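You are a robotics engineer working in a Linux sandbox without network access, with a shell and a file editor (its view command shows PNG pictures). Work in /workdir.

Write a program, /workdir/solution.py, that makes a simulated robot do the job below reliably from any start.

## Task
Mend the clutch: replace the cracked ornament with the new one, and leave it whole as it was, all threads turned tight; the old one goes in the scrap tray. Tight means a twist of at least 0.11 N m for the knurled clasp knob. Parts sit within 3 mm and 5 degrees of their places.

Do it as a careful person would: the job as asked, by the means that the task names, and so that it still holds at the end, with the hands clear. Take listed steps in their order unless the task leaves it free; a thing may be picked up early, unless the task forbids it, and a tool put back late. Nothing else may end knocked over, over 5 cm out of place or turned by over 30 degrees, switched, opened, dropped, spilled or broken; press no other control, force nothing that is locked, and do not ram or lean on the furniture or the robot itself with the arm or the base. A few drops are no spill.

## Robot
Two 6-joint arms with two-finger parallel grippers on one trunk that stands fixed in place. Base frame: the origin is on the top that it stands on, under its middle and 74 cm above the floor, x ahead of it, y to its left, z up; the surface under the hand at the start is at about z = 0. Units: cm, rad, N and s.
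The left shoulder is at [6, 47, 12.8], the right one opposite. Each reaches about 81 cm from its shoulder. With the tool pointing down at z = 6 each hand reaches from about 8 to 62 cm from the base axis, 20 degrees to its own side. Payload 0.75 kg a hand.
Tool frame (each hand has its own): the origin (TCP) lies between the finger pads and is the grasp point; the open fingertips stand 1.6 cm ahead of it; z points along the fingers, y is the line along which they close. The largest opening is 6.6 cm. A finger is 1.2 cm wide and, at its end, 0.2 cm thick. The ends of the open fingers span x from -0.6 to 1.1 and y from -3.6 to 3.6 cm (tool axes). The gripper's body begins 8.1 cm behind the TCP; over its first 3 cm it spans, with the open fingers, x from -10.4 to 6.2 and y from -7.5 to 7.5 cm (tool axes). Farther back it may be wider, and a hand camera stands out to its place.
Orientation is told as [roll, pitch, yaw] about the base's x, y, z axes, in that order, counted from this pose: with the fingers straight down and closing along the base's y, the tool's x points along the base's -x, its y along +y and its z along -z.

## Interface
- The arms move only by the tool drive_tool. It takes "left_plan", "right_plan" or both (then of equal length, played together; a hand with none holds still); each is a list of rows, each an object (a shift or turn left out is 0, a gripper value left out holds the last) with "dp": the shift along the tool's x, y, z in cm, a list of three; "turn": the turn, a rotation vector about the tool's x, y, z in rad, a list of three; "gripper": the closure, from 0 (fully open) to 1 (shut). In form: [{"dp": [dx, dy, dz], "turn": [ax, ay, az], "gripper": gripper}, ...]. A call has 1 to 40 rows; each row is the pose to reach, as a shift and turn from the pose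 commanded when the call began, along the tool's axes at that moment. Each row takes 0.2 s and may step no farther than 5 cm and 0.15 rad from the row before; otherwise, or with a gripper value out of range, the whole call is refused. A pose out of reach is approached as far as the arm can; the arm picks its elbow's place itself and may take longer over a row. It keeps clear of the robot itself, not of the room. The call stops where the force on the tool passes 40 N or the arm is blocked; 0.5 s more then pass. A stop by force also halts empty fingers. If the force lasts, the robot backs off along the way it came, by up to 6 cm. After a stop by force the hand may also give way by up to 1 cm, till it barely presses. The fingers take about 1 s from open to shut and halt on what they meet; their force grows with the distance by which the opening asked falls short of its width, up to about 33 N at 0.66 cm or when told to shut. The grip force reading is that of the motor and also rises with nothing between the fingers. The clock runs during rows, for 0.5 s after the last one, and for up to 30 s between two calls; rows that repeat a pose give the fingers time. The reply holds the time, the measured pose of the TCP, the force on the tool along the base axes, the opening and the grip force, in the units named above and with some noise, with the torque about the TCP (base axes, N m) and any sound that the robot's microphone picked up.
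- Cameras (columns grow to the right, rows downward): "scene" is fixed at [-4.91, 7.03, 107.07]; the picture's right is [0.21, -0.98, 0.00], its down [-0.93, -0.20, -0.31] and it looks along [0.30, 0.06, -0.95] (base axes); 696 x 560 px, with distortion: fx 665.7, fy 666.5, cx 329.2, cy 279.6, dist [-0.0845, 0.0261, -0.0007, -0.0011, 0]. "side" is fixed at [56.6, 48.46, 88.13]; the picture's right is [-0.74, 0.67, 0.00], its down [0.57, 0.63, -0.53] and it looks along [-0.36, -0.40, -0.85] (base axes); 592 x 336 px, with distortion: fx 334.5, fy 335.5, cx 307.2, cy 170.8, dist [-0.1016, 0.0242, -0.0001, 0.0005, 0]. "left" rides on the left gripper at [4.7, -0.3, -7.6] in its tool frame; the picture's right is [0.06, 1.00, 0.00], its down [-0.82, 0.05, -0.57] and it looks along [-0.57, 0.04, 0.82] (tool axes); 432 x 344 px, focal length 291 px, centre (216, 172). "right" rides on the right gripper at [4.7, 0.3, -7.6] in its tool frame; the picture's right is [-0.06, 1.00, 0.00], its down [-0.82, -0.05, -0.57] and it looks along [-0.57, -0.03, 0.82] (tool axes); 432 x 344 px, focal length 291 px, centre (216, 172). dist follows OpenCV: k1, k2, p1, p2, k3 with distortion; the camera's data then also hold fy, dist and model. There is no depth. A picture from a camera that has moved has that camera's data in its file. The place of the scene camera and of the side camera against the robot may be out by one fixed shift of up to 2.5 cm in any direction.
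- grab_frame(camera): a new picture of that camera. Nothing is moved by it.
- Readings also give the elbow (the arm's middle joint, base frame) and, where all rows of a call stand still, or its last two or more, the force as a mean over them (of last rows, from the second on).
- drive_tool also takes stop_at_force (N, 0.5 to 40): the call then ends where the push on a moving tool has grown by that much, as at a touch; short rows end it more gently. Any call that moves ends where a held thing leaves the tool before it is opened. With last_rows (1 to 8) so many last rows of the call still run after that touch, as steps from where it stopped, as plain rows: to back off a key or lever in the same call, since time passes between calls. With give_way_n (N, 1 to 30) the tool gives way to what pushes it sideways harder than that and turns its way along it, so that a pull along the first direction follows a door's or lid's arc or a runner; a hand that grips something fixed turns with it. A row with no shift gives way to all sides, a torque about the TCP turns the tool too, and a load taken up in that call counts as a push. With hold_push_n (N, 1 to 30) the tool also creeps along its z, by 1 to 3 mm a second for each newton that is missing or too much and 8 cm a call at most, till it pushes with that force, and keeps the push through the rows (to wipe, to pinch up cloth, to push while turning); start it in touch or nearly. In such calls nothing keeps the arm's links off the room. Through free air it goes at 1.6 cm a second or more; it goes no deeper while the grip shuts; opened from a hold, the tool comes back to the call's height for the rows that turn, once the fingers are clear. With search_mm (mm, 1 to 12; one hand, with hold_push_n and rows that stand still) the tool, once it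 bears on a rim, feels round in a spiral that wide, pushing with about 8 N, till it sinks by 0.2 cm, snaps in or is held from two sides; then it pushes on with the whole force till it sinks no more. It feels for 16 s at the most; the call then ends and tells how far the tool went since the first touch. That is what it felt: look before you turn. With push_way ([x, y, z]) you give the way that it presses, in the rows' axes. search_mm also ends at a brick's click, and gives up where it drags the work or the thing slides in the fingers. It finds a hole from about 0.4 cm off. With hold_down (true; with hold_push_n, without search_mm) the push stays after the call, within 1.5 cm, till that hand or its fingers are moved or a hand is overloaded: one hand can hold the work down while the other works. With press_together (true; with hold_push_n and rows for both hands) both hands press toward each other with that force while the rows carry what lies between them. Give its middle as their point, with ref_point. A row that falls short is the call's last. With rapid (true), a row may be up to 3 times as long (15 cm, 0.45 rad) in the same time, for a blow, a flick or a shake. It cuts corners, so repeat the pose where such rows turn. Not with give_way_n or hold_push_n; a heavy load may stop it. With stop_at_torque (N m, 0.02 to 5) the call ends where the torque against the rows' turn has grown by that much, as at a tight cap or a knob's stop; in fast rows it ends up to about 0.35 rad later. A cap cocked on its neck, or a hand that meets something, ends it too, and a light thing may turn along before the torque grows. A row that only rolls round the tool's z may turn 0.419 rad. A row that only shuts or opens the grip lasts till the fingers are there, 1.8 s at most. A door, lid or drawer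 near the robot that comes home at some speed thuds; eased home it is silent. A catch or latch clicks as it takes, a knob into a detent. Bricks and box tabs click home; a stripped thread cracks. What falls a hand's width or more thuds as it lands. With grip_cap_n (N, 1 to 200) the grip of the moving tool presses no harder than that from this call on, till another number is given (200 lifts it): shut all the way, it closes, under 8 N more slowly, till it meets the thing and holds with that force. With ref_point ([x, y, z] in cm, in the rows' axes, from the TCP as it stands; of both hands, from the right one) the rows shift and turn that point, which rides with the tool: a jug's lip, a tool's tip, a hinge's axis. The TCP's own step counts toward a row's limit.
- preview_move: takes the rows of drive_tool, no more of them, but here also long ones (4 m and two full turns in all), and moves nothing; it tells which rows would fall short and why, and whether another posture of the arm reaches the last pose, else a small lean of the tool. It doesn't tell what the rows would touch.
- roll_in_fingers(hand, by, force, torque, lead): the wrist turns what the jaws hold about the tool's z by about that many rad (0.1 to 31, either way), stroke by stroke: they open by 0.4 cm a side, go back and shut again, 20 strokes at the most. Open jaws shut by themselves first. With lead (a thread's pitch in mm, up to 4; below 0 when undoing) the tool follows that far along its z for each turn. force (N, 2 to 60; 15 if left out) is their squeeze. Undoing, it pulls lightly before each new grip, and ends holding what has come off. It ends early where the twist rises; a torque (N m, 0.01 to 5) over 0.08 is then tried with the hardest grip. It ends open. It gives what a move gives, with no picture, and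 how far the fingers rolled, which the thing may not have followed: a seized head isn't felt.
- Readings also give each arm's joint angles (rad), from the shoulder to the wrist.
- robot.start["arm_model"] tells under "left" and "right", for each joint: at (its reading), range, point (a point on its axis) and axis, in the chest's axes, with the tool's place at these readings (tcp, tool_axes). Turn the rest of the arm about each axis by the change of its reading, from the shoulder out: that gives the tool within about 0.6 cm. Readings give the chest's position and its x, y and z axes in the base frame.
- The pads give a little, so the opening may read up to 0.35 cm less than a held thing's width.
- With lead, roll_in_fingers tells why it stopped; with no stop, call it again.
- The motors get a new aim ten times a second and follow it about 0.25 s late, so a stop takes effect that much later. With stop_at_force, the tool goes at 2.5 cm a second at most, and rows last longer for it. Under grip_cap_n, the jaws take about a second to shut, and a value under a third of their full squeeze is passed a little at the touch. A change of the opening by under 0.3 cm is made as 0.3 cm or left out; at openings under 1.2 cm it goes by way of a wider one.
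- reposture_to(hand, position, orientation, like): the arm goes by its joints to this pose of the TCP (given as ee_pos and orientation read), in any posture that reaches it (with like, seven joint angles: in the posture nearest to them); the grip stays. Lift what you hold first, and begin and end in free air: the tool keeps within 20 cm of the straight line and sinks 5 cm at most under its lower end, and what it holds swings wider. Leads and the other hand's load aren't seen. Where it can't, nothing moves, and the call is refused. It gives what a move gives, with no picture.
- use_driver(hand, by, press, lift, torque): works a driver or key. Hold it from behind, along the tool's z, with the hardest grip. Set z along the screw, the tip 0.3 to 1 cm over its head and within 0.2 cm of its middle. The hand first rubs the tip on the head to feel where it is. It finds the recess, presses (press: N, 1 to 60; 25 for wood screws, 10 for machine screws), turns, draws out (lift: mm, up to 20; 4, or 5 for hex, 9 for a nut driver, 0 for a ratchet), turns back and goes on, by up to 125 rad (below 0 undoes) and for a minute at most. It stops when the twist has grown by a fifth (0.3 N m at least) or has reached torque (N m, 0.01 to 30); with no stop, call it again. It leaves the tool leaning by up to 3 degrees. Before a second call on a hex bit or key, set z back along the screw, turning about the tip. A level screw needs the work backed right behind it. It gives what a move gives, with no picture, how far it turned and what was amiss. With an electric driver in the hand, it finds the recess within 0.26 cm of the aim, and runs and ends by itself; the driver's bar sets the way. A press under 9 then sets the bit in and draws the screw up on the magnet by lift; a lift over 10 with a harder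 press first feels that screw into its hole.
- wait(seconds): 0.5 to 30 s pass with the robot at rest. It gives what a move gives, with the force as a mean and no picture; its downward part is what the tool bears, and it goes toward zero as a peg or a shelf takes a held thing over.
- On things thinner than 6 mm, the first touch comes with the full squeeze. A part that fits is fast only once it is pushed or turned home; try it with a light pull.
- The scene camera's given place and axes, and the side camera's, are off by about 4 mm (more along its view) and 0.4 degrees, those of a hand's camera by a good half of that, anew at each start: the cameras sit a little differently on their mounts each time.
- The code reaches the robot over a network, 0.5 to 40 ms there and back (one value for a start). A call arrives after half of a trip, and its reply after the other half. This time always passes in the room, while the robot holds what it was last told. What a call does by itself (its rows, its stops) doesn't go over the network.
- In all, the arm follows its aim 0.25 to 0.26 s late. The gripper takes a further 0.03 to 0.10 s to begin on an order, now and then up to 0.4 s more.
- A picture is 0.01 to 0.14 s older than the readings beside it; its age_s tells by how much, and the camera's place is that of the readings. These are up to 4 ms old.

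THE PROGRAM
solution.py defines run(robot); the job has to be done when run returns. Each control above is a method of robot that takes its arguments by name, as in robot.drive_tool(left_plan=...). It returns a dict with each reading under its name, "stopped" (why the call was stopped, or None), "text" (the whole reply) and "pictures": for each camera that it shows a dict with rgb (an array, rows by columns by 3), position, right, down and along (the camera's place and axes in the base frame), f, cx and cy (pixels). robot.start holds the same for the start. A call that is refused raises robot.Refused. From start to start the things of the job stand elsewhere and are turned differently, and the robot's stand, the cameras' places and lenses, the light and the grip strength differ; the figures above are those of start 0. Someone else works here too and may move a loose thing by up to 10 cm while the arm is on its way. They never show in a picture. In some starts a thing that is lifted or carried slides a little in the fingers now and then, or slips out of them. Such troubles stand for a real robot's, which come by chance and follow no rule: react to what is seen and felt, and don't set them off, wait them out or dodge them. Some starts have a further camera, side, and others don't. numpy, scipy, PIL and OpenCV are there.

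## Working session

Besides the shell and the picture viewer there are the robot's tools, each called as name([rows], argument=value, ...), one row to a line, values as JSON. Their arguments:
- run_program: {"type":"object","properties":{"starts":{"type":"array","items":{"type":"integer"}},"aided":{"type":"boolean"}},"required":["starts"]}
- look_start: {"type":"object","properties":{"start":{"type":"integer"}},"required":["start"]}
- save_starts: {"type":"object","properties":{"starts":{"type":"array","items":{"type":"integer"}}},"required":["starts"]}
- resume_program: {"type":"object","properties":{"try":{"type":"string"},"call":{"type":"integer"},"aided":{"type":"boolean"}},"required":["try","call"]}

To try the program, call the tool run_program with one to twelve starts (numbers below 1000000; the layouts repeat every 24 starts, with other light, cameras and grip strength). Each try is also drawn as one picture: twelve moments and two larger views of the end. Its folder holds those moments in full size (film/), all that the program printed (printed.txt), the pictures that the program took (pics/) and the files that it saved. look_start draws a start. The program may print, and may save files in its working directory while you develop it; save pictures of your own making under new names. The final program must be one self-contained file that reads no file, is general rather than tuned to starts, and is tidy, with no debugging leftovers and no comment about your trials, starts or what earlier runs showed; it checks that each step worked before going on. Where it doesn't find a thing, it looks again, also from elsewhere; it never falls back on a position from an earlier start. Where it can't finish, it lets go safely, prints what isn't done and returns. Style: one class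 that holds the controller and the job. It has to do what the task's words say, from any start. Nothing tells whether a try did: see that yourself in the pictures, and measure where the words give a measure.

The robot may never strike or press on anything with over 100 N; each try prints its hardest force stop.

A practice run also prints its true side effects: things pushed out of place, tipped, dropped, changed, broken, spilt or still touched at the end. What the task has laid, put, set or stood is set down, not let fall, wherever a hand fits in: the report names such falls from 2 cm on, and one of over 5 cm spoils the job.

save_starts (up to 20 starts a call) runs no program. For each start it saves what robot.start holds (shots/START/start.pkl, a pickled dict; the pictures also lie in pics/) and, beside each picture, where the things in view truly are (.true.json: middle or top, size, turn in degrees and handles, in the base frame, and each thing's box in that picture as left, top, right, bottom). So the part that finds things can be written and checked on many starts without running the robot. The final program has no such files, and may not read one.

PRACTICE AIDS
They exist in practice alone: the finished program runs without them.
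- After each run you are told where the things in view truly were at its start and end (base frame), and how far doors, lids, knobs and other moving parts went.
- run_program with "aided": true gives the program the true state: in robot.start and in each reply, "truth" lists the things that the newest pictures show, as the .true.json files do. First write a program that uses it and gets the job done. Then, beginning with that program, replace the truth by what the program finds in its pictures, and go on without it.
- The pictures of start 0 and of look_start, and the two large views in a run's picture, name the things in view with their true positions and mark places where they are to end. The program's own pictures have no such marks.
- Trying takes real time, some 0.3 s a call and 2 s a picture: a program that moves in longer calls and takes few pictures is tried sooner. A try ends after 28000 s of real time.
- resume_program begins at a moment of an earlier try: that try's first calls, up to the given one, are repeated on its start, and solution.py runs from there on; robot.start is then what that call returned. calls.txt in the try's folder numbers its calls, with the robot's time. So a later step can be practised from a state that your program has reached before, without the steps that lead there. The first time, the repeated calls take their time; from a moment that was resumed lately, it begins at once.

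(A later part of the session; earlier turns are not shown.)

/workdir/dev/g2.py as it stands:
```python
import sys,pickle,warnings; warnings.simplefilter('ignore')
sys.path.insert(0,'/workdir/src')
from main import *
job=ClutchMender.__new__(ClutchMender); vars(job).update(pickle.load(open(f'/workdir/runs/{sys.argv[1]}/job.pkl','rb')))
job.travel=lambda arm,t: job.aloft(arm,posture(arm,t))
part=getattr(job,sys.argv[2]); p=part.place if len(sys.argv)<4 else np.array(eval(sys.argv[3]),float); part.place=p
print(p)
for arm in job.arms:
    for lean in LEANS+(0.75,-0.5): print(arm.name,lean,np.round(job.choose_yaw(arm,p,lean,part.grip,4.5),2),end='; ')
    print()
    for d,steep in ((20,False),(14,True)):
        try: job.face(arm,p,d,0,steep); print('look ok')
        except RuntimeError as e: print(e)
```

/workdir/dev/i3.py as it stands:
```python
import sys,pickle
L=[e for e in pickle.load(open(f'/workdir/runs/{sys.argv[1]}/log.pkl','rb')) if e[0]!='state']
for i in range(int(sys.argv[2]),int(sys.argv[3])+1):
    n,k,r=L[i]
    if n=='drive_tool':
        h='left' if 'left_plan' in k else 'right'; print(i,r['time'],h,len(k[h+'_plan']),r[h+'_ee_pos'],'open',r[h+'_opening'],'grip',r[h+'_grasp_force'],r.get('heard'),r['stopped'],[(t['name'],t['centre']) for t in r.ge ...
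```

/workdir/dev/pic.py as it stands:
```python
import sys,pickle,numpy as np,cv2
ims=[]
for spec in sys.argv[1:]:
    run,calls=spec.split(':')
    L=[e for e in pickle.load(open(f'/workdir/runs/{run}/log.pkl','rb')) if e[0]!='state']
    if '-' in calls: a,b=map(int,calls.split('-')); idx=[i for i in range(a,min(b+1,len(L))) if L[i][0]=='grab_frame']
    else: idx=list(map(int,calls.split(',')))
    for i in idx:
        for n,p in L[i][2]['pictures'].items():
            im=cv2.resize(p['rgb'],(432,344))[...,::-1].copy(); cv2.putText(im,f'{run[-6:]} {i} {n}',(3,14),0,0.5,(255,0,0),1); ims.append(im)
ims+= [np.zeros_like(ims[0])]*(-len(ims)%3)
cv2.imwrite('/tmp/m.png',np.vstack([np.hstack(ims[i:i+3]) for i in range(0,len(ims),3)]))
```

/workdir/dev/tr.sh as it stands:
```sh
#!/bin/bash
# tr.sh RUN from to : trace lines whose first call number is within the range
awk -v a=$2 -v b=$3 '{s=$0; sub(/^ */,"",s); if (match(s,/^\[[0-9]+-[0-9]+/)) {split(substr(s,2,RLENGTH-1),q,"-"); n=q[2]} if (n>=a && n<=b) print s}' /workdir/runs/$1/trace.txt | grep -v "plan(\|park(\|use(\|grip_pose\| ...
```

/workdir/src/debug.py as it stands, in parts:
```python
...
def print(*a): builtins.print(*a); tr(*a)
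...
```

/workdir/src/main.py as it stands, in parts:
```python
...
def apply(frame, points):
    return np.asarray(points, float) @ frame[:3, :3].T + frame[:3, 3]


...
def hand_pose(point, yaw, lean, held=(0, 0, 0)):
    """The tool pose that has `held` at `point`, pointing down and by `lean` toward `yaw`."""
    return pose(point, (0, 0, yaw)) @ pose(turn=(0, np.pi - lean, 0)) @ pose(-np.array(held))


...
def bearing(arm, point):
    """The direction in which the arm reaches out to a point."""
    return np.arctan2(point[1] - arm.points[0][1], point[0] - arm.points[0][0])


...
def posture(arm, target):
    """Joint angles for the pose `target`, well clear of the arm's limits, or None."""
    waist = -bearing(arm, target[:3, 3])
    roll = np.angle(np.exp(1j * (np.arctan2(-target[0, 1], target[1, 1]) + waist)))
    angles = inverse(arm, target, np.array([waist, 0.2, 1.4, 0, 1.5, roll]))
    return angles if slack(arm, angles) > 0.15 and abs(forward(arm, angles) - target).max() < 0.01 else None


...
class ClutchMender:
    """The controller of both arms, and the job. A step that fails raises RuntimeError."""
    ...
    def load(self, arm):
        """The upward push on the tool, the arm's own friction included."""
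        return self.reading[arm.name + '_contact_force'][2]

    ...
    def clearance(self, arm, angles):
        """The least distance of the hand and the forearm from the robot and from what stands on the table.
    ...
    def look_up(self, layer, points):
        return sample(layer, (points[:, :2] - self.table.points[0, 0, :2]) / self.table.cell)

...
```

```bash
cd /workdir; dev/tr.sh 037_start97 315 400 200 | grep "find(\|spot\|Could" | head; python3 dev/g2.py 037_start97 knob | cut -c1-330; python3 dev/g2.py 037_start100 old | cut -c1-330; dev/tr.sh 037_start98 371 440 200 | grep -v "slide\|settle\|watch_\|centre\|first_sight" | head -40; dev/tr.sh 037_start106 263 330 220 | grep -v "settle\|watch_\|centre\|first_sight" | head -30; python3 dev/pic.py 037_start102:143-153 037_start97:316-345
```

```text
Could not screw the knob on tight: the knob slipped out of the fingers.
[325-327 t426] find(knob)
[329-335 t441] spot(left,knob) -> True hits 69 share 0.86 rest [21.51  2.46  0.69] axis [ 0.07  0.02 -1.  ] TRUE [37.3, -7.9, 1.0] tilt 179
[349-348 t453] free_spot(left,knob,0.95) -> [ 2.71 13.8   0.99]
[368-376 t500] spot(left,knob) -> False hits 47 share 0.59
Could not screw the knob on tight: the knob is not where it was.
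[385-386 t519] find(knob)
Could not screw the knob on tight: no arm can take the knob there.
[2.04723926 6.90644172 1.        ]
left 0 [-inf 0.73]; left 0.15 [-inf 0.73]; left 0.3 [-inf 0.73]; left 0.45 [-inf 0.73]; left 0.6 [-inf 0.73]; left -0.3 [-inf 0.73]; left 0.75 [-inf 0.73]; left -0.5 [-inf 0.73]; 
look ok
look ok
right 0 [-inf 4.04]; right 0.15 [-inf 4.04]; right 0.3 [-inf 4.04]; right 0.45 [-inf 4.04]; right 0.6 [-inf 4.04]; right -0.3 [-inf 4.04]; right 0.75 [-inf 4.04]; right -0.5 [-inf 4.04]; 
look ok
the right hand cannot look there
[15.69937238 38.42353556  1.        ]
left 0 [-inf 1.68]; left 0.15 [-inf 1.68]; left 0.3 [-inf 1.68]; left 0.45 [-inf 1.68]; left 0.6 [-inf 1.68]; left -0.3 [-inf 1.68]; left 0.75 [-inf 1.68]; left -0.5 [ 0.85 -0.72]; 
look ok
the left hand cannot look there
right 0 [-inf 3.86]; right 0.15 [-inf 3.86]; right 0.3 [-inf 3.86]; right 0.45 [-inf 3.86]; right 0.6 [-inf 3.86]; right -0.3 [-inf 3.86]; right 0.75 [-inf 3.86]; right -0.5 [-inf 3.86]; 
the right hand cannot look there
the right hand cannot look there
[371-372 t462] hover(left,[15.66 -3.25  1.24],0.00) -> RAISED
[371-372 t462] set_aside(left) -> RAISED
[351-372 t462] fetch(knob,[29.59 -0.54 15.39],[right],[0]) -> RAISED
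[344-372 t462] put_knob_on(True) -> RAISED
Could not screw the knob on tight: the knob slipped out of the fingers.
[373-376 t468] let_go()
[377-380 t475] height_on_stud(right,knob) hits 106 share 0.93
[383-383 t479] search(knob,1.00,[34.81 20.55  0.  ],..) -> [32.35 21.75  1.  ]
[381-383 t479] find(knob)
[385-391 t494] spot(left,knob) -> True hits 55 share 0.69 rest [31.72 21.94  1.25] axis [-0.03  0.01 -1.  ] TRUE [31.4, 21.4, 1.0] tilt 180
[392-391 t494] righting_grip(left,knob) -> [T[32.33 21.34  2.26]z[-22.5  22.5],0.95]
[394-394 t498] stays(left,knob) -> True hits 45 share 0.56 rest [31.79 21.81  1.45] axis [-0.02 -0.04 -1.  ] TRUE [31.4, 21.4, 1.0] tilt 180
[411-411 t509] stays(left,knob) -> True hits 45 share 0.56 rest [31.71 21.83  1.23] axis [-0.06 -0.08 -0.99] TRUE [31.4, 21.4, 1.0] tilt 180
[392-411 t509] reach_table(left,knob,T[32.33 21.34  2.26]z[-22.5  22.5]) -> True
[412-412 t511] grasp(left,knob,T[31.71 21.83  1.23]z[-3.6 -4.6]) TRUE [31.5, 21.5, 1.0] tilt 180 undone 42.0 tw 0.05 open 2.29 F [1.1, 0.9, 1.2] M [-0.07, -0.1, 0.05]
[414-413 t512] free_spot(left,knob,0.95) -> [ 24.06 -24.25   1.24]
[414-413 t512] hover(left,[ 24.06 -24.25   1.24],0.95) -> RAISED
[414-413 t512] set_aside(left,0.95) -> RAISED
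[384-413 t512] pick_up(left,knob,0) -> RAISED
[384-413 t512] fetch(knob,[29.56 -0.54 15.43],[right],[0]) -> RAISED
[377-413 t512] put_knob_on(True) -> RAISED
Could not screw the knob on tight: the left arm cannot rise here.
[414-413 t512] free_spot(left,knob,0.95) -> [ 24.06 -24.25   1.24]
[414-413 t512] hover(left,[ 24.06 -24.25   1.24],0.95) -> RAISED
[414-413 t512] set_aside(left) -> RAISED
the left arm cannot rise here.
[414-427 t536] put_down(left,[31.3  22.12  0.  ])
[414-431 t542] let_go()
[432-440 t556] calibrate(right) dq [ 0.07 -0.18  0.33  2.8  -0.3  -1.93] floor 0.34
[263-264 t326] offer(left,-0.12,0.15) -> RAISED
[238-264 t326] fit_new_ornament(False) -> RAISED
Could not fit the new ornament: the new ornament slipped out of the fingers.
[265-267 t331] let_go()
[268-272 t338] height_on_stud(left,new ornament) hits 2 share 0.07
[276-276 t343] search(new ornament,1.00,[43.13  0.48  0.  ],..) -> [54.81 -0.91  1.  ]
[273-276 t343] find(new ornament)
[278-284 t360] spot(left,new ornament) -> True hits 6 share 0.88 rest [54.61 -1.29  1.24] axis [ 0.   -0.03 -1.  ] TRUE [43.2, 0.9, 2.9] tilt 1
[285-284 t360] righting_grip(left,new ornament) -> [T[53.73 -0.92  2.09]z[ 37.2 -15.4],0.95]
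[289-289 t370] stays(left,new ornament) -> True hits 4 share 0.67 rest [54.63 -1.22  1.24] axis [-0.03  0.04 -1.  ] TRUE [43.2, 0.9, 2.9] tilt 1
[299-302 t380] slide(left,[0.09 0.01 1.27],T[54.63 -1.22  1.24]z[0. 0.],0,0.12,0.40) -> False
[303-303 t380] stays(left,new ornament) -> True hits 4 share 0.67 rest [54.63 -1.21  1.28] axis [ 0.01  0.01 -1.  ] TRUE [43.2, 0.9, 2.9] tilt 1
[285-303 t380] reach_table(left,new ornament,T[53.73 -0.92  2.09]z[ 37.2 -15.4]) -> True
[304-304 t382] grasp(left,new ornament,T[54.63 -1.21  1.28]z[0.8 0.6]) -> RAISED undone 42.1 tw 0.01 open 0.0 F [1.8, 0.4, -0.3] M [-0.09, -0.11, -0.02]
[277-304 t382] pick_up(left,new ornament,0.60) -> RAISED
[277-304 t382] fetch(new ornament,[29.04  9.67 13.37],[left,right]) -> RAISED
[268-304 t382] fit_new_ornament(True) -> RAISED
Could not fit the new ornament: the fingers did not get hold of the new ornament.
[305-309 t394] let_go()
[310-314 t402] height_on_stud(left,new ornament) hits 1 share 0.04
[318-318 t406] search(new ornament,1.00,[54.63 -1.21  1.28],..) -> [53.75 -4.44  1.  ]
[315-318 t406] find(new ornament)
[320-326 t423] spot(left,new ornament) -> True hits 7 share 0.80 rest [53.44 -4.69  1.25] axis [ 0.01  0.01 -1.  ] TRUE [53.5, -4.2, 1.0] tilt 180
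[327-326 t423] righting_grip(left,new ornament) -> [T[52.55 -4.33  2.1 ]z[ 37.2 -15.4],0.95]
```

View /tmp/m.png

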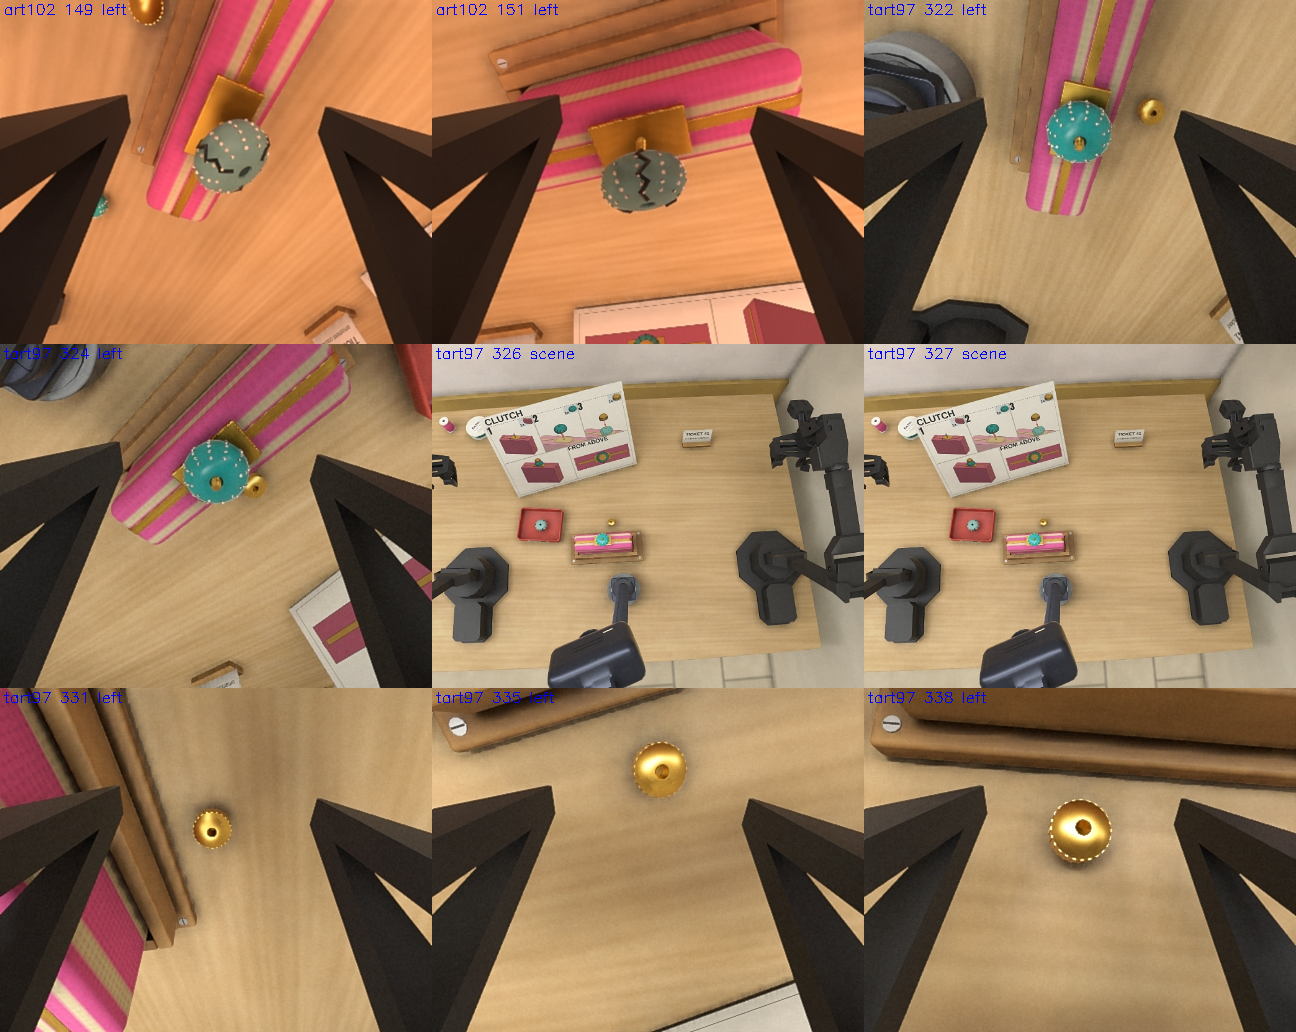

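```bash
cd /workdir; cat > /tmp/x.py <<'E'
import sys,pickle,warnings; warnings.simplefilter('ignore')
sys.path.insert(0,'/workdir/src')
from main import *
np.set_printoptions(precision=2,suppress=True,linewidth=170)
job=ClutchMender.__new__(ClutchMender); vars(job).update(pickle.load(open('/workdir/runs/037_start97/job.pkl','rb')))
arm=job.arms[0]; p=job.knob.place; print(job.skew, job.look_up(job.table.from_paper,p[None]))
for lean in (0.45,0.6,0.75):
  for yaw in bearing(arm,p)+np.arange(-1.2,1.3,0.6):
    f=hand_pose(p,yaw,lean,job.knob.grip); q=posture(arm,f)
    if q is None: continue
    P=apply(f,job.hand_points); g=norm(P[:,:2],axis=1)-np.where(P[:,2]<9,5.5,2.5)
    t=job.table; c=job.clearance(arm,q); job.table=None; c2=job.clearance(arm,q); job.table=t
    print(lean,round(yaw,2),round(c,2),round(c2,2),g.min().round(2),job.hand_points[g.argmin()])
cv2.imwrite('/tmp/m.png',np.hstack([np.clip(job.table.from_paper*20,0,255),np.clip(job.table.room*20,0,255)]).astype(np.uint8)[::-1])
E
python3 /tmp/x.py; dev/tr.sh 037_start97 345 380 220 | grep -v "settle\|watch_\|centre\|first_sight" | head -30; python3 dev/i3.py 037_start97 358 372 | cut -c1-200
```

```text
[ 0.51 -1.2  -0.  ] [35.59]
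0.45 -2.87 -1.85 -1.85 -1.77 [-1.2  5.5 -1.5]
0.45 -2.27 -1.47 -1.47 -1.45 [-10.4   2.8  -8.1]
0.45 -1.07 -1.15 -1.15 -1.15 [-0.6 -3.7  1.6]
0.45 -0.47 -3.54 -3.54 -3.54 [-1.2 -5.5 -1.5]
0.6 -2.87 -1.82 -1.82 -1.79 [-0.6  3.7  1.6]
0.6 -2.27 -1.68 -1.68 0.11 [-0.6   3.13  1.6 ]
0.6 -1.07 -1.19 -1.19 -1.19 [-0.6 -3.7  1.6]
0.6 -0.47 -3.28 -3.28 -3.28 [-1.2 -5.5 -1.5]
0.75 -2.87 -1.89 -1.89 -1.81 [-0.6  3.7  1.6]
0.75 -0.47 -2.99 -2.99 -2.99 [-1.2 -5.5 -1.5]
[341-345 t450] slide(left,[0.06 0.01 1.25],T[21.54  2.53  0.58]z[0. 0.],0,0.12,0.40) -> True
[346-346 t450] stays(left,knob) -> True hits 58 share 0.72 rest [21.5   2.5   0.58] axis [ 0.01 -0.06 -1.  ] TRUE [37.3, -7.9, 1.0] tilt 179
[336-346 t450] reach_table(left,knob,T[22.44  2.45  1.53]z[-40.3   0. ]) -> True
[347-347 t452] grasp(left,knob,T[21.5   2.5   0.58]z[ 0.4 -3.5]) TRUE [37.3, -7.9, 1.0] tilt 179 undone 42.1 tw -0.02 open 2.48 F [-3.1, 3.8, 1.8] M [-0.01, -0.1, -0.02]
[349-348 t453] free_spot(left,knob,0.95) -> [ 2.71 13.8   0.99]
[349-353 t470] hover(left,[ 2.71 13.8   0.99],0.95)
[354-363 t478] slide(left,[ 0.07 -0.07  1.28],T[ 2.71 13.8   0.99]z[0. 0.],-1.50,0.40,0.40) -> False TRUE [37.3, -7.9, 1.0] tilt 179
[354-366 t482] put_down(left,[ 2.71 13.8   0.99])
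[349-366 t482] set_aside(left,0.95)
[328-366 t482] pick_up(left,knob,0) -> False
[368-376 t500] spot(left,knob) -> False hits 47 share 0.59
[367-376 t500] pick_up(left,knob,0) -> RAISED
[328-376 t500] fetch(knob,[13.2   4.59 15.28],[left],[0]) -> RAISED
[321-376 t500] put_knob_on(True) -> RAISED
Could not screw the knob on tight: the knob is not where it was.
[377-380 t509] let_go()
358 474.0 left 1 [1.97, 13.61, 3.97] open 2.48 grip 33.2 None None []
359 474.8 left 1 [1.85, 13.52, 3.45] open 2.48 grip 32.3 None None []
360 475.5 left 1 [1.84, 13.5, 2.96] open 2.48 grip 32.8 None None []
361 476.3 left 1 [1.81, 13.46, 2.56] open 2.48 grip 33.1 None None []
362 477.0 left 1 [1.87, 13.47, 2.49] open 2.44 grip 32.6 None None []
363 477.7 left 1 [1.88, 13.48, 2.48] open 2.44 grip 33.2 None None []
364 478.7 left 2 [0.92, 13.94, 2.34] open 2.34 grip 32.7 None None []
365 479.6 left 1 [0.7, 14.1, 2.17] open 4.06 grip 0.1 None None []
366 481.6 left 7 [0.78, 14.22, 6.6] open 4.06 grip 0.0 None None []
367 482.8 left 1 [0.66, 14.1, 6.79] open 6.53 grip 0.1 None None []
368 485.5 left 7 [0.69, 14.45, 20.79] open 6.53 grip 0.1 None None []
369 490.3 left 21 [4.5, 16.63, 21.14] open 6.53 grip 0.0 None None []
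370 493.2 left 12 [6.7, 17.86, 21.21] open 6.53 grip 0.0 None None []
371 494.8 left 5 [6.76, 18.23, 10.88] open 6.53 grip 0.0 None None []
```

View /tmp/m.png

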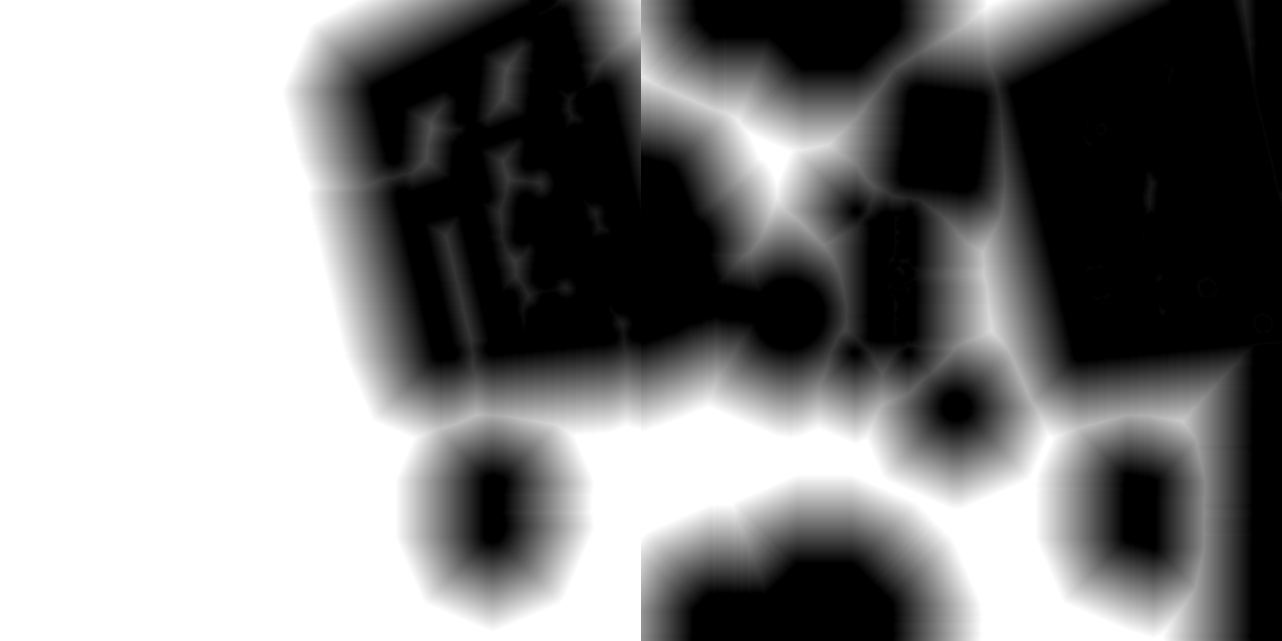

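```bash
cd /workdir; wc -l src/main.py; sed -n 1,420p src/main.py
```

```text
1489 src/main.py
"""Replace the cracked ornament on a box clutch and screw its clasp knob back on.

Units are cm, rad and N; poses are 4 x 4 matrices. The joint readings are only roughly true, so
each arm is calibrated on pictures of the clutch and then steered by what its own camera sees.
"""
from itertools import cycle, product
from types import SimpleNamespace

import cv2
import numpy as np
from numpy.linalg import inv, norm, solve
from scipy.linalg import block_diag
from scipy.ndimage import map_coordinates, maximum_filter
from scipy.spatial import KDTree
from scipy.spatial.transform import Rotation

# The clutch, in its own frame: x along it, z up its stud, the origin on the plate at the stud's foot.
PLATE_HEIGHT, PLATE_X, PLATE_Y = 12.1, 2.452, 1.326
HALF_LENGTH, HALF_WIDTH, TOP, FILLET = 8.426, 2.365, -0.52, 0.738
TOP_STRIPES = ((-1.015, 0.345), (1.261, 1.837))
SIDE_STRIPES = ((-1.839, 1), (-3.122, -1), (-6.792, 1))
STUD_LENGTH, THREAD_LENGTH, PITCH = 2.7, 0.5, 0.08
THREAD_ANGLE = 2 * np.pi * THREAD_LENGTH / PITCH
TIGHT, AMPLY_TIGHT = 0.15, 0.22
HOLDER_HALF = (10.5, 4.5)
TRAY_HALF, TRAY_FLOOR, TRAY_RIM = (7.0, 5.5), 0.4, 2.5

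# The loose parts are solids of revolution, 2 cm high: (radius, height) about their middles.
HALF_HEIGHT = 1.0
ORNAMENT_PROFILE = [(0.8, -1.0), (1.55, -0.9), (1.78, -0.7), (1.84, -0.5), (1.85, -0.21), (1.81, 0.13),
                    (1.64, 0.44), (1.39, 0.7), (0.95, 0.87), (0.4, 0.96)]
STONE_RINGS = ((1.846, -0.623), (1.907, -0.223), (1.859, 0.137), (1.662, 0.441), (1.38, 0.695))
STONE_STEP = np.pi / 6
WAIST = (0, 0, -0.38)
KNOB_PROFILE = [(0.85, -1.03), (1.26, -0.85), (1.26, 0.09), (1.05, 0.38), (0.8, 0.6), (0.45, 0.77), (0.01, 0.83)]

# The gripper, in the tool frame: the outline of a shut finger as the camera sees it, and boxes round the hand.
FINGER = np.array([(0.955, 1.7, -0.1), (0.895, 0, 1.51), (-0.142, 0, 1.52), (-0.806, 0, -2.43),
                   (-1.4, 0, -6), (-1.4, 9, -6), (1, 9, -1.2), (1, 2.9, -1.2)])
HAND_BOXES = (((-0.6, -3.7, 0.0), (1.1, 3.7, 1.6)), ((-1.2, -5.5, -4.0), (1.5, 5.5, -1.5)),
              ((-3.0, -7.5, -12.0), (3.0, 7.5, -7.0)), ((-10.4, -2.8, -14.0), (6.2, 2.8, -8.1)))
FULL_OPENING = 6.6
TRAVEL_HEIGHT, SIDE_ROOM = 20.5, 57.5
WRIST_ROLL = 2.6
JOINT_RANGES = np.array([(-3.05, 3.05), (-1.8, 1.22), (0.2, 3.1), (-1.25, 1.25), (0.3, 2.2), (-3.05, 3.05)])
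LEANS = (0, 0.15, 0.3, 0.45, 0.6, -0.3)
LOWEST_LEANS = (-0.78, 0.95)

# Colours, as ranges of log(green / red), log(blue / green) and log(brightness), less those of the table.
TABLE_TINT = (-0.185, -0.32, 5.0)
COLOURS = {
    'pink': ((-2.0, 0.38, -1.3), (-0.32, 1.4, 1.2)),
    'red': ((-2.0, -0.2, -1.6), (-0.37, 0.35, 1.2)),
    'turquoise': ((0.63, 0.02, -1.4), (3.0, 0.55, 1.2)),
    'teal': ((0.25, 0.02, -1.1), (0.63, 0.4, 1.2)),
    'gold': ((-0.47, -3.0, -1.3), (0.14, -0.3, 1.2)),
    'wood': ((-0.15, -0.2, -1.1), (0.15, 0.11, 1.2)),
    'paper': ((0.02, 0.13, -0.42), (0.25, 0.38, 1.2)),
}


# ---------------------------------------------------------------------------------- geometry

def pose(shift=(0, 0, 0), turn=(0, 0, 0)):
    """The pose with this position and rotation vector."""
    result = np.eye(4)
    result[:3, :3] = cv2.Rodrigues(np.array(turn, float))[0]
    result[:3, 3] = shift
    return result


def nudged(frame, change):
    """A pose after a shift and a turn along its own axes."""
    return frame @ pose(change[:3], change[3:])


def raised(frame, height):
    return pose((0, 0, height)) @ frame


def turn_of(frame):
    return Rotation.from_matrix(frame[:3, :3]).as_rotvec()


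def apply(frame, points):
    return np.asarray(points, float) @ frame[:3, :3].T + frame[:3, 3]


def spread(shift, turn):
    """The covariance of a pose with these standard deviations."""
    return np.diag(np.r_[np.broadcast_to(shift, 3), np.broadcast_to(turn, 3)] ** 2)


def hand_pose(point, yaw, lean, held=(0, 0, 0)):
    """The tool pose that has `held` at `point`, pointing down and by `lean` toward `yaw`."""
    return pose(point, (0, 0, yaw)) @ pose(turn=(0, np.pi - lean, 0)) @ pose(-np.array(held))


def box_distance(points, frame, half_size):
    """The signed distance of points from a box."""
    beyond = abs(apply(inv(frame), points)) - half_size
    return norm(np.maximum(beyond, 0), axis=-1) + np.minimum(beyond.max(-1), 0)


def chain(arm, angles):
    """The tool pose at these joint angles, and each joint's axis and a point on it."""
    frame, axes, points = arm.chest, [], []
    for axis, point, angle in zip(arm.axes, arm.points, angles - arm.zero):
        axes.append(frame[:3, :3] @ axis)
        points.append(apply(frame, point))
        step = pose(turn=axis * angle)
        step[:3, 3] = point - step[:3, :3] @ point
        frame = frame @ step
    return frame @ arm.tool, np.array(axes), np.array(points)


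def forward(arm, angles):
    return chain(arm, angles)[0]


def inverse(arm, target, angles):
    """The joint angles near `angles` that bring the tool closest to the pose `target`."""
    for _ in range(20):
        frame, axes, points = chain(arm, angles)
        miss = np.r_[(target - frame)[:3, 3] / 30, turn_of(target @ inv(frame))]
        if norm(miss) < 1e-5:
            break
        slope = np.hstack([np.cross(axes, frame[:3, 3] - points) / 30, axes])
        step = solve(slope @ slope.T + 1e-4 * np.eye(6), slope @ miss)
        angles = angles + step / max(1, 2 * abs(step).max())
    return angles


def bearing(arm, point):
    """The direction in which the arm reaches out to a point."""
    return np.arctan2(point[1] - arm.points[0][1], point[0] - arm.points[0][0])


def slack(arm, angles):
    """How far the joints stay from the ends of their useful ranges, and the elbow from a wall at the side."""
    elbow = chain(arm, angles)[2][2]
    return min(((angles - arm.offsets - JOINT_RANGES.T).T * (1, -1)).min(), (SIDE_ROOM - abs(elbow[1])) / 15)


def posture(arm, target):
    """Joint angles for the pose `target`, well clear of the arm's limits, or None."""
    waist = -bearing(arm, target[:3, 3])
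    roll = np.angle(np.exp(1j * (np.arctan2(-target[0, 1], target[1, 1]) + waist)))
    angles = inverse(arm, target, np.array([waist, 0.2, 1.4, 0, 1.5, roll]))
    return angles if slack(arm, angles) > 0.15 and abs(forward(arm, angles) - target).max() < 0.01 else None


def line(arm, start, end, step):
    """Joint angles along a straight tool path, along which the last joint turns evenly."""
    first, last = (forward(arm, np.r_[angles[:5], 0]) for angles in (start, end))
    shift, turn = (last - first)[:3, 3], turn_of(inv(first) @ last)
    count = int(max(norm(shift) / step, (norm(turn) + abs(end[5] - start[5])) / 0.13)) + 1
    path = []
    for share in np.arange(1, count) / count:
        guess = start + share * (end - start)
        angles = inverse(arm, pose(share * shift) @ first @ pose(turn=share * turn), np.r_[guess[:5], 0])
        path.append(angles + np.r_[np.zeros(5), guess[5]])
    return path + [end]


# ------------------------------------------------------------------------------------ vision

def camera_pose(picture):
    frame = pose(picture['position'])
    axes = np.column_stack([picture[key] for key in ('right', 'down', 'along')])
    frame[:3, :3] = Rotation.from_matrix(axes).as_matrix()
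    return frame


def project(picture, points):
    """Pixels of points that are given in the camera's frame."""
    x, y = np.moveaxis(np.clip(points[..., :2] / np.maximum(points[..., 2:], 0.01), -1.4, 1.4), -1, 0)
    if 'dist' in picture:
        k1, k2, p1, p2, k3 = picture['dist']
        r2 = x * x + y * y
        gain = 1 + r2 * (k1 + r2 * (k2 + r2 * k3))
        x, y = (x * gain + 2 * p1 * x * y + p2 * (r2 + 2 * x * x),
                y * gain + 2 * p2 * x * y + p1 * (r2 + 2 * y * y))
    return np.stack([picture['cx'] - 0.5 + picture['f'] * x,
                     picture['cy'] - 0.5 + picture.get('fy', picture['f']) * y], axis=-1)


def sample(image, pixels):
    return map_coordinates(image, [pixels[..., 1], pixels[..., 0]], order=1, mode='nearest')


def channels(picture):
    """Red, green and blue, lightly smoothed."""
    return np.moveaxis(cv2.GaussianBlur(picture['rgb'].astype(np.float32), (0, 0), 0.7), -1, 0)


def colour_gains(picture, centre):
    """Factors for red, green and blue that give the table round `centre` its usual tint."""
    points = np.concatenate([circle(90) * radius for radius in range(8, 24)]) + (*centre[:2], 0)
    pixels = project(picture, apply(inv(camera_pose(picture)), points))
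    pixels = pixels[((pixels > 0) & (pixels < picture['rgb'].shape[1::-1])).all(1)]
    colours = np.column_stack([sample(channel, pixels) for channel in channels(picture)])
    tints = np.diff(np.log(colours + 8)) - TABLE_TINT[:2]
    tints = tints[(abs(tints) < 0.35).all(1) & (colours.max(1) > 50) & (colours.max(1) < 245)]
    green, blue = np.median(tints, axis=0) if len(tints) > 100 else (0, 0)
    return np.exp([green, 0, -blue])


def overhead(picture, camera, centre, reach, cell):
    """The picture redrawn as a map of the level plane through `centre`."""
    count = int(reach / cell)
    ticks = np.arange(-count, count + 1) * cell
    points = np.dstack(np.meshgrid(ticks, ticks, 0)) + centre
    pixels = project(picture, apply(inv(camera), points)).astype(np.float32)
    red, green, blue = (np.log(cv2.remap(channel, pixels, None, cv2.INTER_LINEAR) + 8)
                        for channel in channels(picture))
    tints = np.dstack([green - red, blue - green, np.max([red, green, blue], axis=0)]) - TABLE_TINT
    view = SimpleNamespace(points=points, tints=tints, cell=cell, eye=camera[:3, 3])
    table = tints[coloured(view, 'wood') > 0]
    if len(table) > 1000:
        tints -= np.median(table, axis=0)
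    return view


def coloured(view, colour):
    low, high = COLOURS[colour]
    return ((view.tints >= low) & (view.tints <= high)).all(-1).astype(np.uint8)


def disc(view, radius):
    return cv2.getStructuringElement(cv2.MORPH_ELLIPSE, (2 * round(radius / view.cell) + 1,) * 2)


def printed(view):
    """Where the map shows paper, or a picture on it."""
    paper = cv2.morphologyEx(coloured(view, 'paper'), cv2.MORPH_OPEN, disc(view, 0.6))
    return cv2.morphologyEx(paper, cv2.MORPH_CLOSE, disc(view, 4)) & (1 - coloured(view, 'wood'))


def patches(view, part, expected=np.inf, grounds=('wood', 'red')):
    """Middles of the patches that may be a part lying on a ground of these colours, the largest first.

    A patch with the wrong surroundings is taken for a picture, unless the part is expected just there.
    """
    mask = coloured(view, part.colour)
    if part.colour == 'teal':  # the new ornament has a pale fringe
        mask &= 1 - cv2.dilate(coloured(view, 'turquoise'), disc(view, 0.6))
    mask = cv2.morphologyEx(mask, cv2.MORPH_CLOSE, disc(view, 0.6))
    if part.colour == 'gold' and view.points[0, 0, 2] > PLATE_HEIGHT / 2:  # the clutch has a thin gold trim
        mask = cv2.morphologyEx(mask, cv2.MORPH_OPEN, disc(view, 0.6))
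    count, labels, stats, _ = cv2.connectedComponentsWithStats(mask)
    sizes, found = stats[:, cv2.CC_STAT_AREA] * (view.cell / part.width) ** 2, []
    paper, ground = printed(view), np.max([coloured(view, colour) for colour in grounds], axis=0)
    for label in sorted(range(1, count), key=lambda label: -sizes[label]):
        if 0.3 < sizes[label] < 1.6:
            middle = view.points[labels == label].mean(0)
            radius = norm(view.points - middle, axis=-1) / part.width
            inside, around = radius < 0.4, abs(radius - 1) < 0.3
            grounded = paper[around].mean() < 0.5 and ground[around].mean() > 0.3
            if mask[inside].mean() > 0.6 and (grounded or norm(middle - expected) < 2.5):
                found.append(middle)
    return np.reshape(found, (-1, 3))


def match(view, evidence, shape, reach, yaws):
    """The score and level pose at which the pattern `shape(x, y)` fits the map of evidence best."""
    count = int(reach / view.cell)
    x, y = np.meshgrid(*[np.arange(-count, count + 1) * view.cell] * 2)
    best = (-np.inf, None)
    for yaw in yaws:
        pattern = shape(x * np.cos(yaw) + y * np.sin(yaw), y * np.cos(yaw) - x * np.sin(yaw))
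        scores = cv2.matchTemplate(evidence.astype(np.float32), pattern.astype(np.float32), cv2.TM_CCORR)
        _, score, _, (column, row) = cv2.minMaxLoc(scores / abs(pattern).sum())
        if score > best[0]:
            best = score, pose(view.points[row + count, column + count], (0, 0, yaw))
    return best


def clutch_pattern(x, y):
    """The clutch from above: positive where it is pink, negative where it is not."""
    pink = (abs(x) < HALF_LENGTH) & (abs(y) < HALF_WIDTH) & ((abs(x) > PLATE_X) | (abs(y) > 1.9))
    for low, high in TOP_STRIPES:
        pink &= (y < low) | (y > high)
    return 2.0 * pink - ((abs(x) < HALF_LENGTH + 1.2) & (abs(y) < HALF_WIDTH + 0.5))


def tray_pattern(x, y):
    beyond = np.maximum(abs(x) - TRAY_HALF[0], abs(y) - TRAY_HALF[1])
    return 2.0 * (beyond < 0) - (beyond < 2)


def clutch_on(view, yaws=np.arange(0, 2 * np.pi, np.pi / 36), least=0.45):
    """The clutch's pose on a map at the height of its top, or None."""
    evidence = (2.0 * (coloured(view, 'pink') > printed(view)) - 1) * (view.tints[..., 2] > -0.9)
    score, frame = match(view, evidence, clutch_pattern, 10, yaws)
    return raised(frame, -TOP) if score > least else None


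def tray_on(view):
    """The pose of the tray's floor on a map at the height of its rim, or None."""
    evidence = 1.0 * coloured(view, 'red') - coloured(view, 'wood')
    score, frame = match(view, evidence, tray_pattern, 11, np.arange(0, np.pi, np.pi / 24))
    return raised(frame, TRAY_FLOOR - TRAY_RIM) if score > 0.45 else None


def edge(start, end, inward, count):
    """Points on a straight edge, as rows of [point, direction along it, direction inward]."""
    start, end = np.array(start, float), np.array(end, float)
    return np.array([[start + step * (end - start), end - start, inward]
                     for step in (np.arange(count) + 0.5) / count])


def grazing(centre, eye, side):
    """In a plane: the outward normal where a ray from `eye` grazes a fillet round `centre`."""
    way = np.subtract(eye, centre)
    angle = np.arctan2(way[1], way[0]) - side * np.arccos(min(FILLET / norm(way), 1))
    return np.array([np.cos(angle), np.sin(angle)])


def clutch_edges(eye):
    """The borders of the clutch's pink cloth as seen from `eye`, but for those its parts may hide."""
    rows = []
    for side in (-1, 1):
        for stripe in TOP_STRIPES:
            for y, way in zip(stripe, (-1, 1)):
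                rows.append(edge((side * 2.9, y, TOP), (side * 7.5, y, TOP), (0, way, 0), 12))
        y, z = side * PLATE_Y, TOP * (side * eye[1] > PLATE_Y)
        rows.append(edge((-2.25, y, z), (2.25, y, z), (0, side, 0), 14))
        x, z = side * PLATE_X, TOP * (side * eye[0] > PLATE_X)
        rows.append(edge((x, 0.5, z), (x, 1.2, z), (side, 0, 0), 4))
        if side * eye[1] < HALF_WIDTH - 0.3:
            centre = (side * (HALF_WIDTH - FILLET), TOP - FILLET)
            normal = grazing(centre, eye[1:], side)
            y, z = centre + FILLET * normal
            rows.append(edge((-7.6, y, z), (7.6, y, z), (0, *-normal), 30))
        if side * eye[0] < HALF_LENGTH - 0.3:
            centre = (side * (HALF_LENGTH - FILLET), TOP - FILLET)
            normal = grazing(centre, eye[::2], side)
            x, z = centre + FILLET * normal
            for low, high in ((-1.8, -1.2), (0.5, 1.2)):
                rows.append(edge((x, low, z), (x, high, z), (-normal[0], 0, -normal[1]), 4))
        if abs(eye[1]) > HALF_WIDTH + 2 and side * eye[0] < HALF_LENGTH - 1:
            near = np.sign(eye[1])
            centre = (side * (HALF_LENGTH - FILLET), near * (HALF_WIDTH - FILLET))
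            normal = grazing(centre, eye[:2], side * near)
            x, y = centre + FILLET * normal
            rows.append(edge((x, y, -3.4), (x, y, -6.4), (*-normal, 0), 6))
    for z, way in SIDE_STRIPES[:2]:
        if -eye[1] - HALF_WIDTH > 0.15 * (eye[2] - z):
            rows.append(edge((-7.5, -HALF_WIDTH, z), (7.5, -HALF_WIDTH, z), (0, 0, way), 24))
    rows = np.concatenate(rows)
    return rows[~hidden(rows[:, 0], eye, (0, 0, 1), (2.15, 2.15, 1.45))
                & ~hidden(rows[:, 0], eye, (0, 0, 3), (1.6, 1.6, 1.4))]


def hidden(points, eye, centre, radii):
    """Which points an ellipsoid hides from `eye`."""
    start, way = (points - centre) / radii, (eye - points) / radii
    share = np.clip(-(start * way).sum(1) / (way * way).sum(1), 0, 1)
    return norm(start + share[:, None] * way, axis=1) < 1


def circle(count):
    angles = np.linspace(0, 2 * np.pi, count, endpoint=False)
    return np.column_stack([np.cos(angles), np.sin(angles), 0 * angles])


def part_edges(part, eye):
    """The outline of a loose part as seen from `eye`, with the mouth of its bore if it has one."""
    ring = circle(96)
    points = np.concatenate([ring * radius + (0, 0, z) for radius, z in part.profile])
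    rays = Rotation.align_vectors([(0, 0, 1)], [eye])[0].apply(eye - points)
    flat = (100 * rays[:, :2] / rays[:, 2:]).astype(np.float32)
    hull = cv2.convexHull(flat, returnPoints=False).ravel()
    hull = np.r_[hull, hull[0]]
    lengths = np.r_[0, np.cumsum(norm(np.diff(flat[hull], axis=0), axis=1))]
    steps = np.linspace(0, lengths[-1], 80, endpoint=False)
    outline = np.column_stack([np.interp(steps, lengths, column) for column in points[hull].T])
    rows = [np.stack([outline, np.roll(outline, 1, 0) - np.roll(outline, -1, 0), -outline], axis=1)]
    if part.bore and abs(eye[2]) > 0.3 * norm(eye):
        mouth, end = circle(16), (0, 0, np.sign(eye[2]) * HALF_HEIGHT)
        rows.append(np.stack([mouth * part.bore + end, np.roll(mouth, 4, 0), mouth], axis=1))
    return np.concatenate(rows)


def hole_contrast(picture, frame):
    """How much darker than its rim the middle of the knob's underside looks, for this pose in the camera."""
    middles = np.concatenate([circle(12) * radius for radius in (0, 0.12, 0.24)]) - (0, 0, HALF_HEIGHT)
    inner, outer = (sample(channels(picture)[0], project(picture, apply(frame, middles[:, None] + circle(12) * radius)))
                    for radius in (0.1, 0.5))
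    return (np.percentile(outer, 20, axis=1) / (inner.mean(1) + 5)).max()


def finger(side, opening):
    return (FINGER + (0, opening / 2, 0)) * (1, side, 1)


def finger_edges(_eye):
    """The outline of the two open fingertips."""
    rows = []
    for side in (-1, 1):
        outer, near, far, back = finger(side, FULL_OPENING)[:4]
        rows += [edge(near, outer, (-1, 0, 0), 10), edge(near, far, (0, side, 0), 10),
                 edge(far, back, (1, 0, 0), 14)]
    return np.concatenate(rows)


def refine(misses, x, prior, width):
    """Parameters near x that make `misses(x)` small, outliers aside, and their covariance."""
    information, miss = inv(prior), misses(x)
    slope = np.column_stack([misses(x + step) - miss for step in np.eye(len(x)) * 1e-5]) / 1e-5
    for _ in range(4):
        weighted = slope.T / (1 + (4 * miss / width) ** 2) / (0.3 * width) ** 2
        curvature = information + weighted @ slope
        x = x - solve(curvature, information @ x + weighted @ miss)
        miss = misses(x)
    return SimpleNamespace(x=x, covariance=inv(curvature), miss=miss)


def fit_edges(picture, image, model, place, prior, widths, start=None, usable=None):
```

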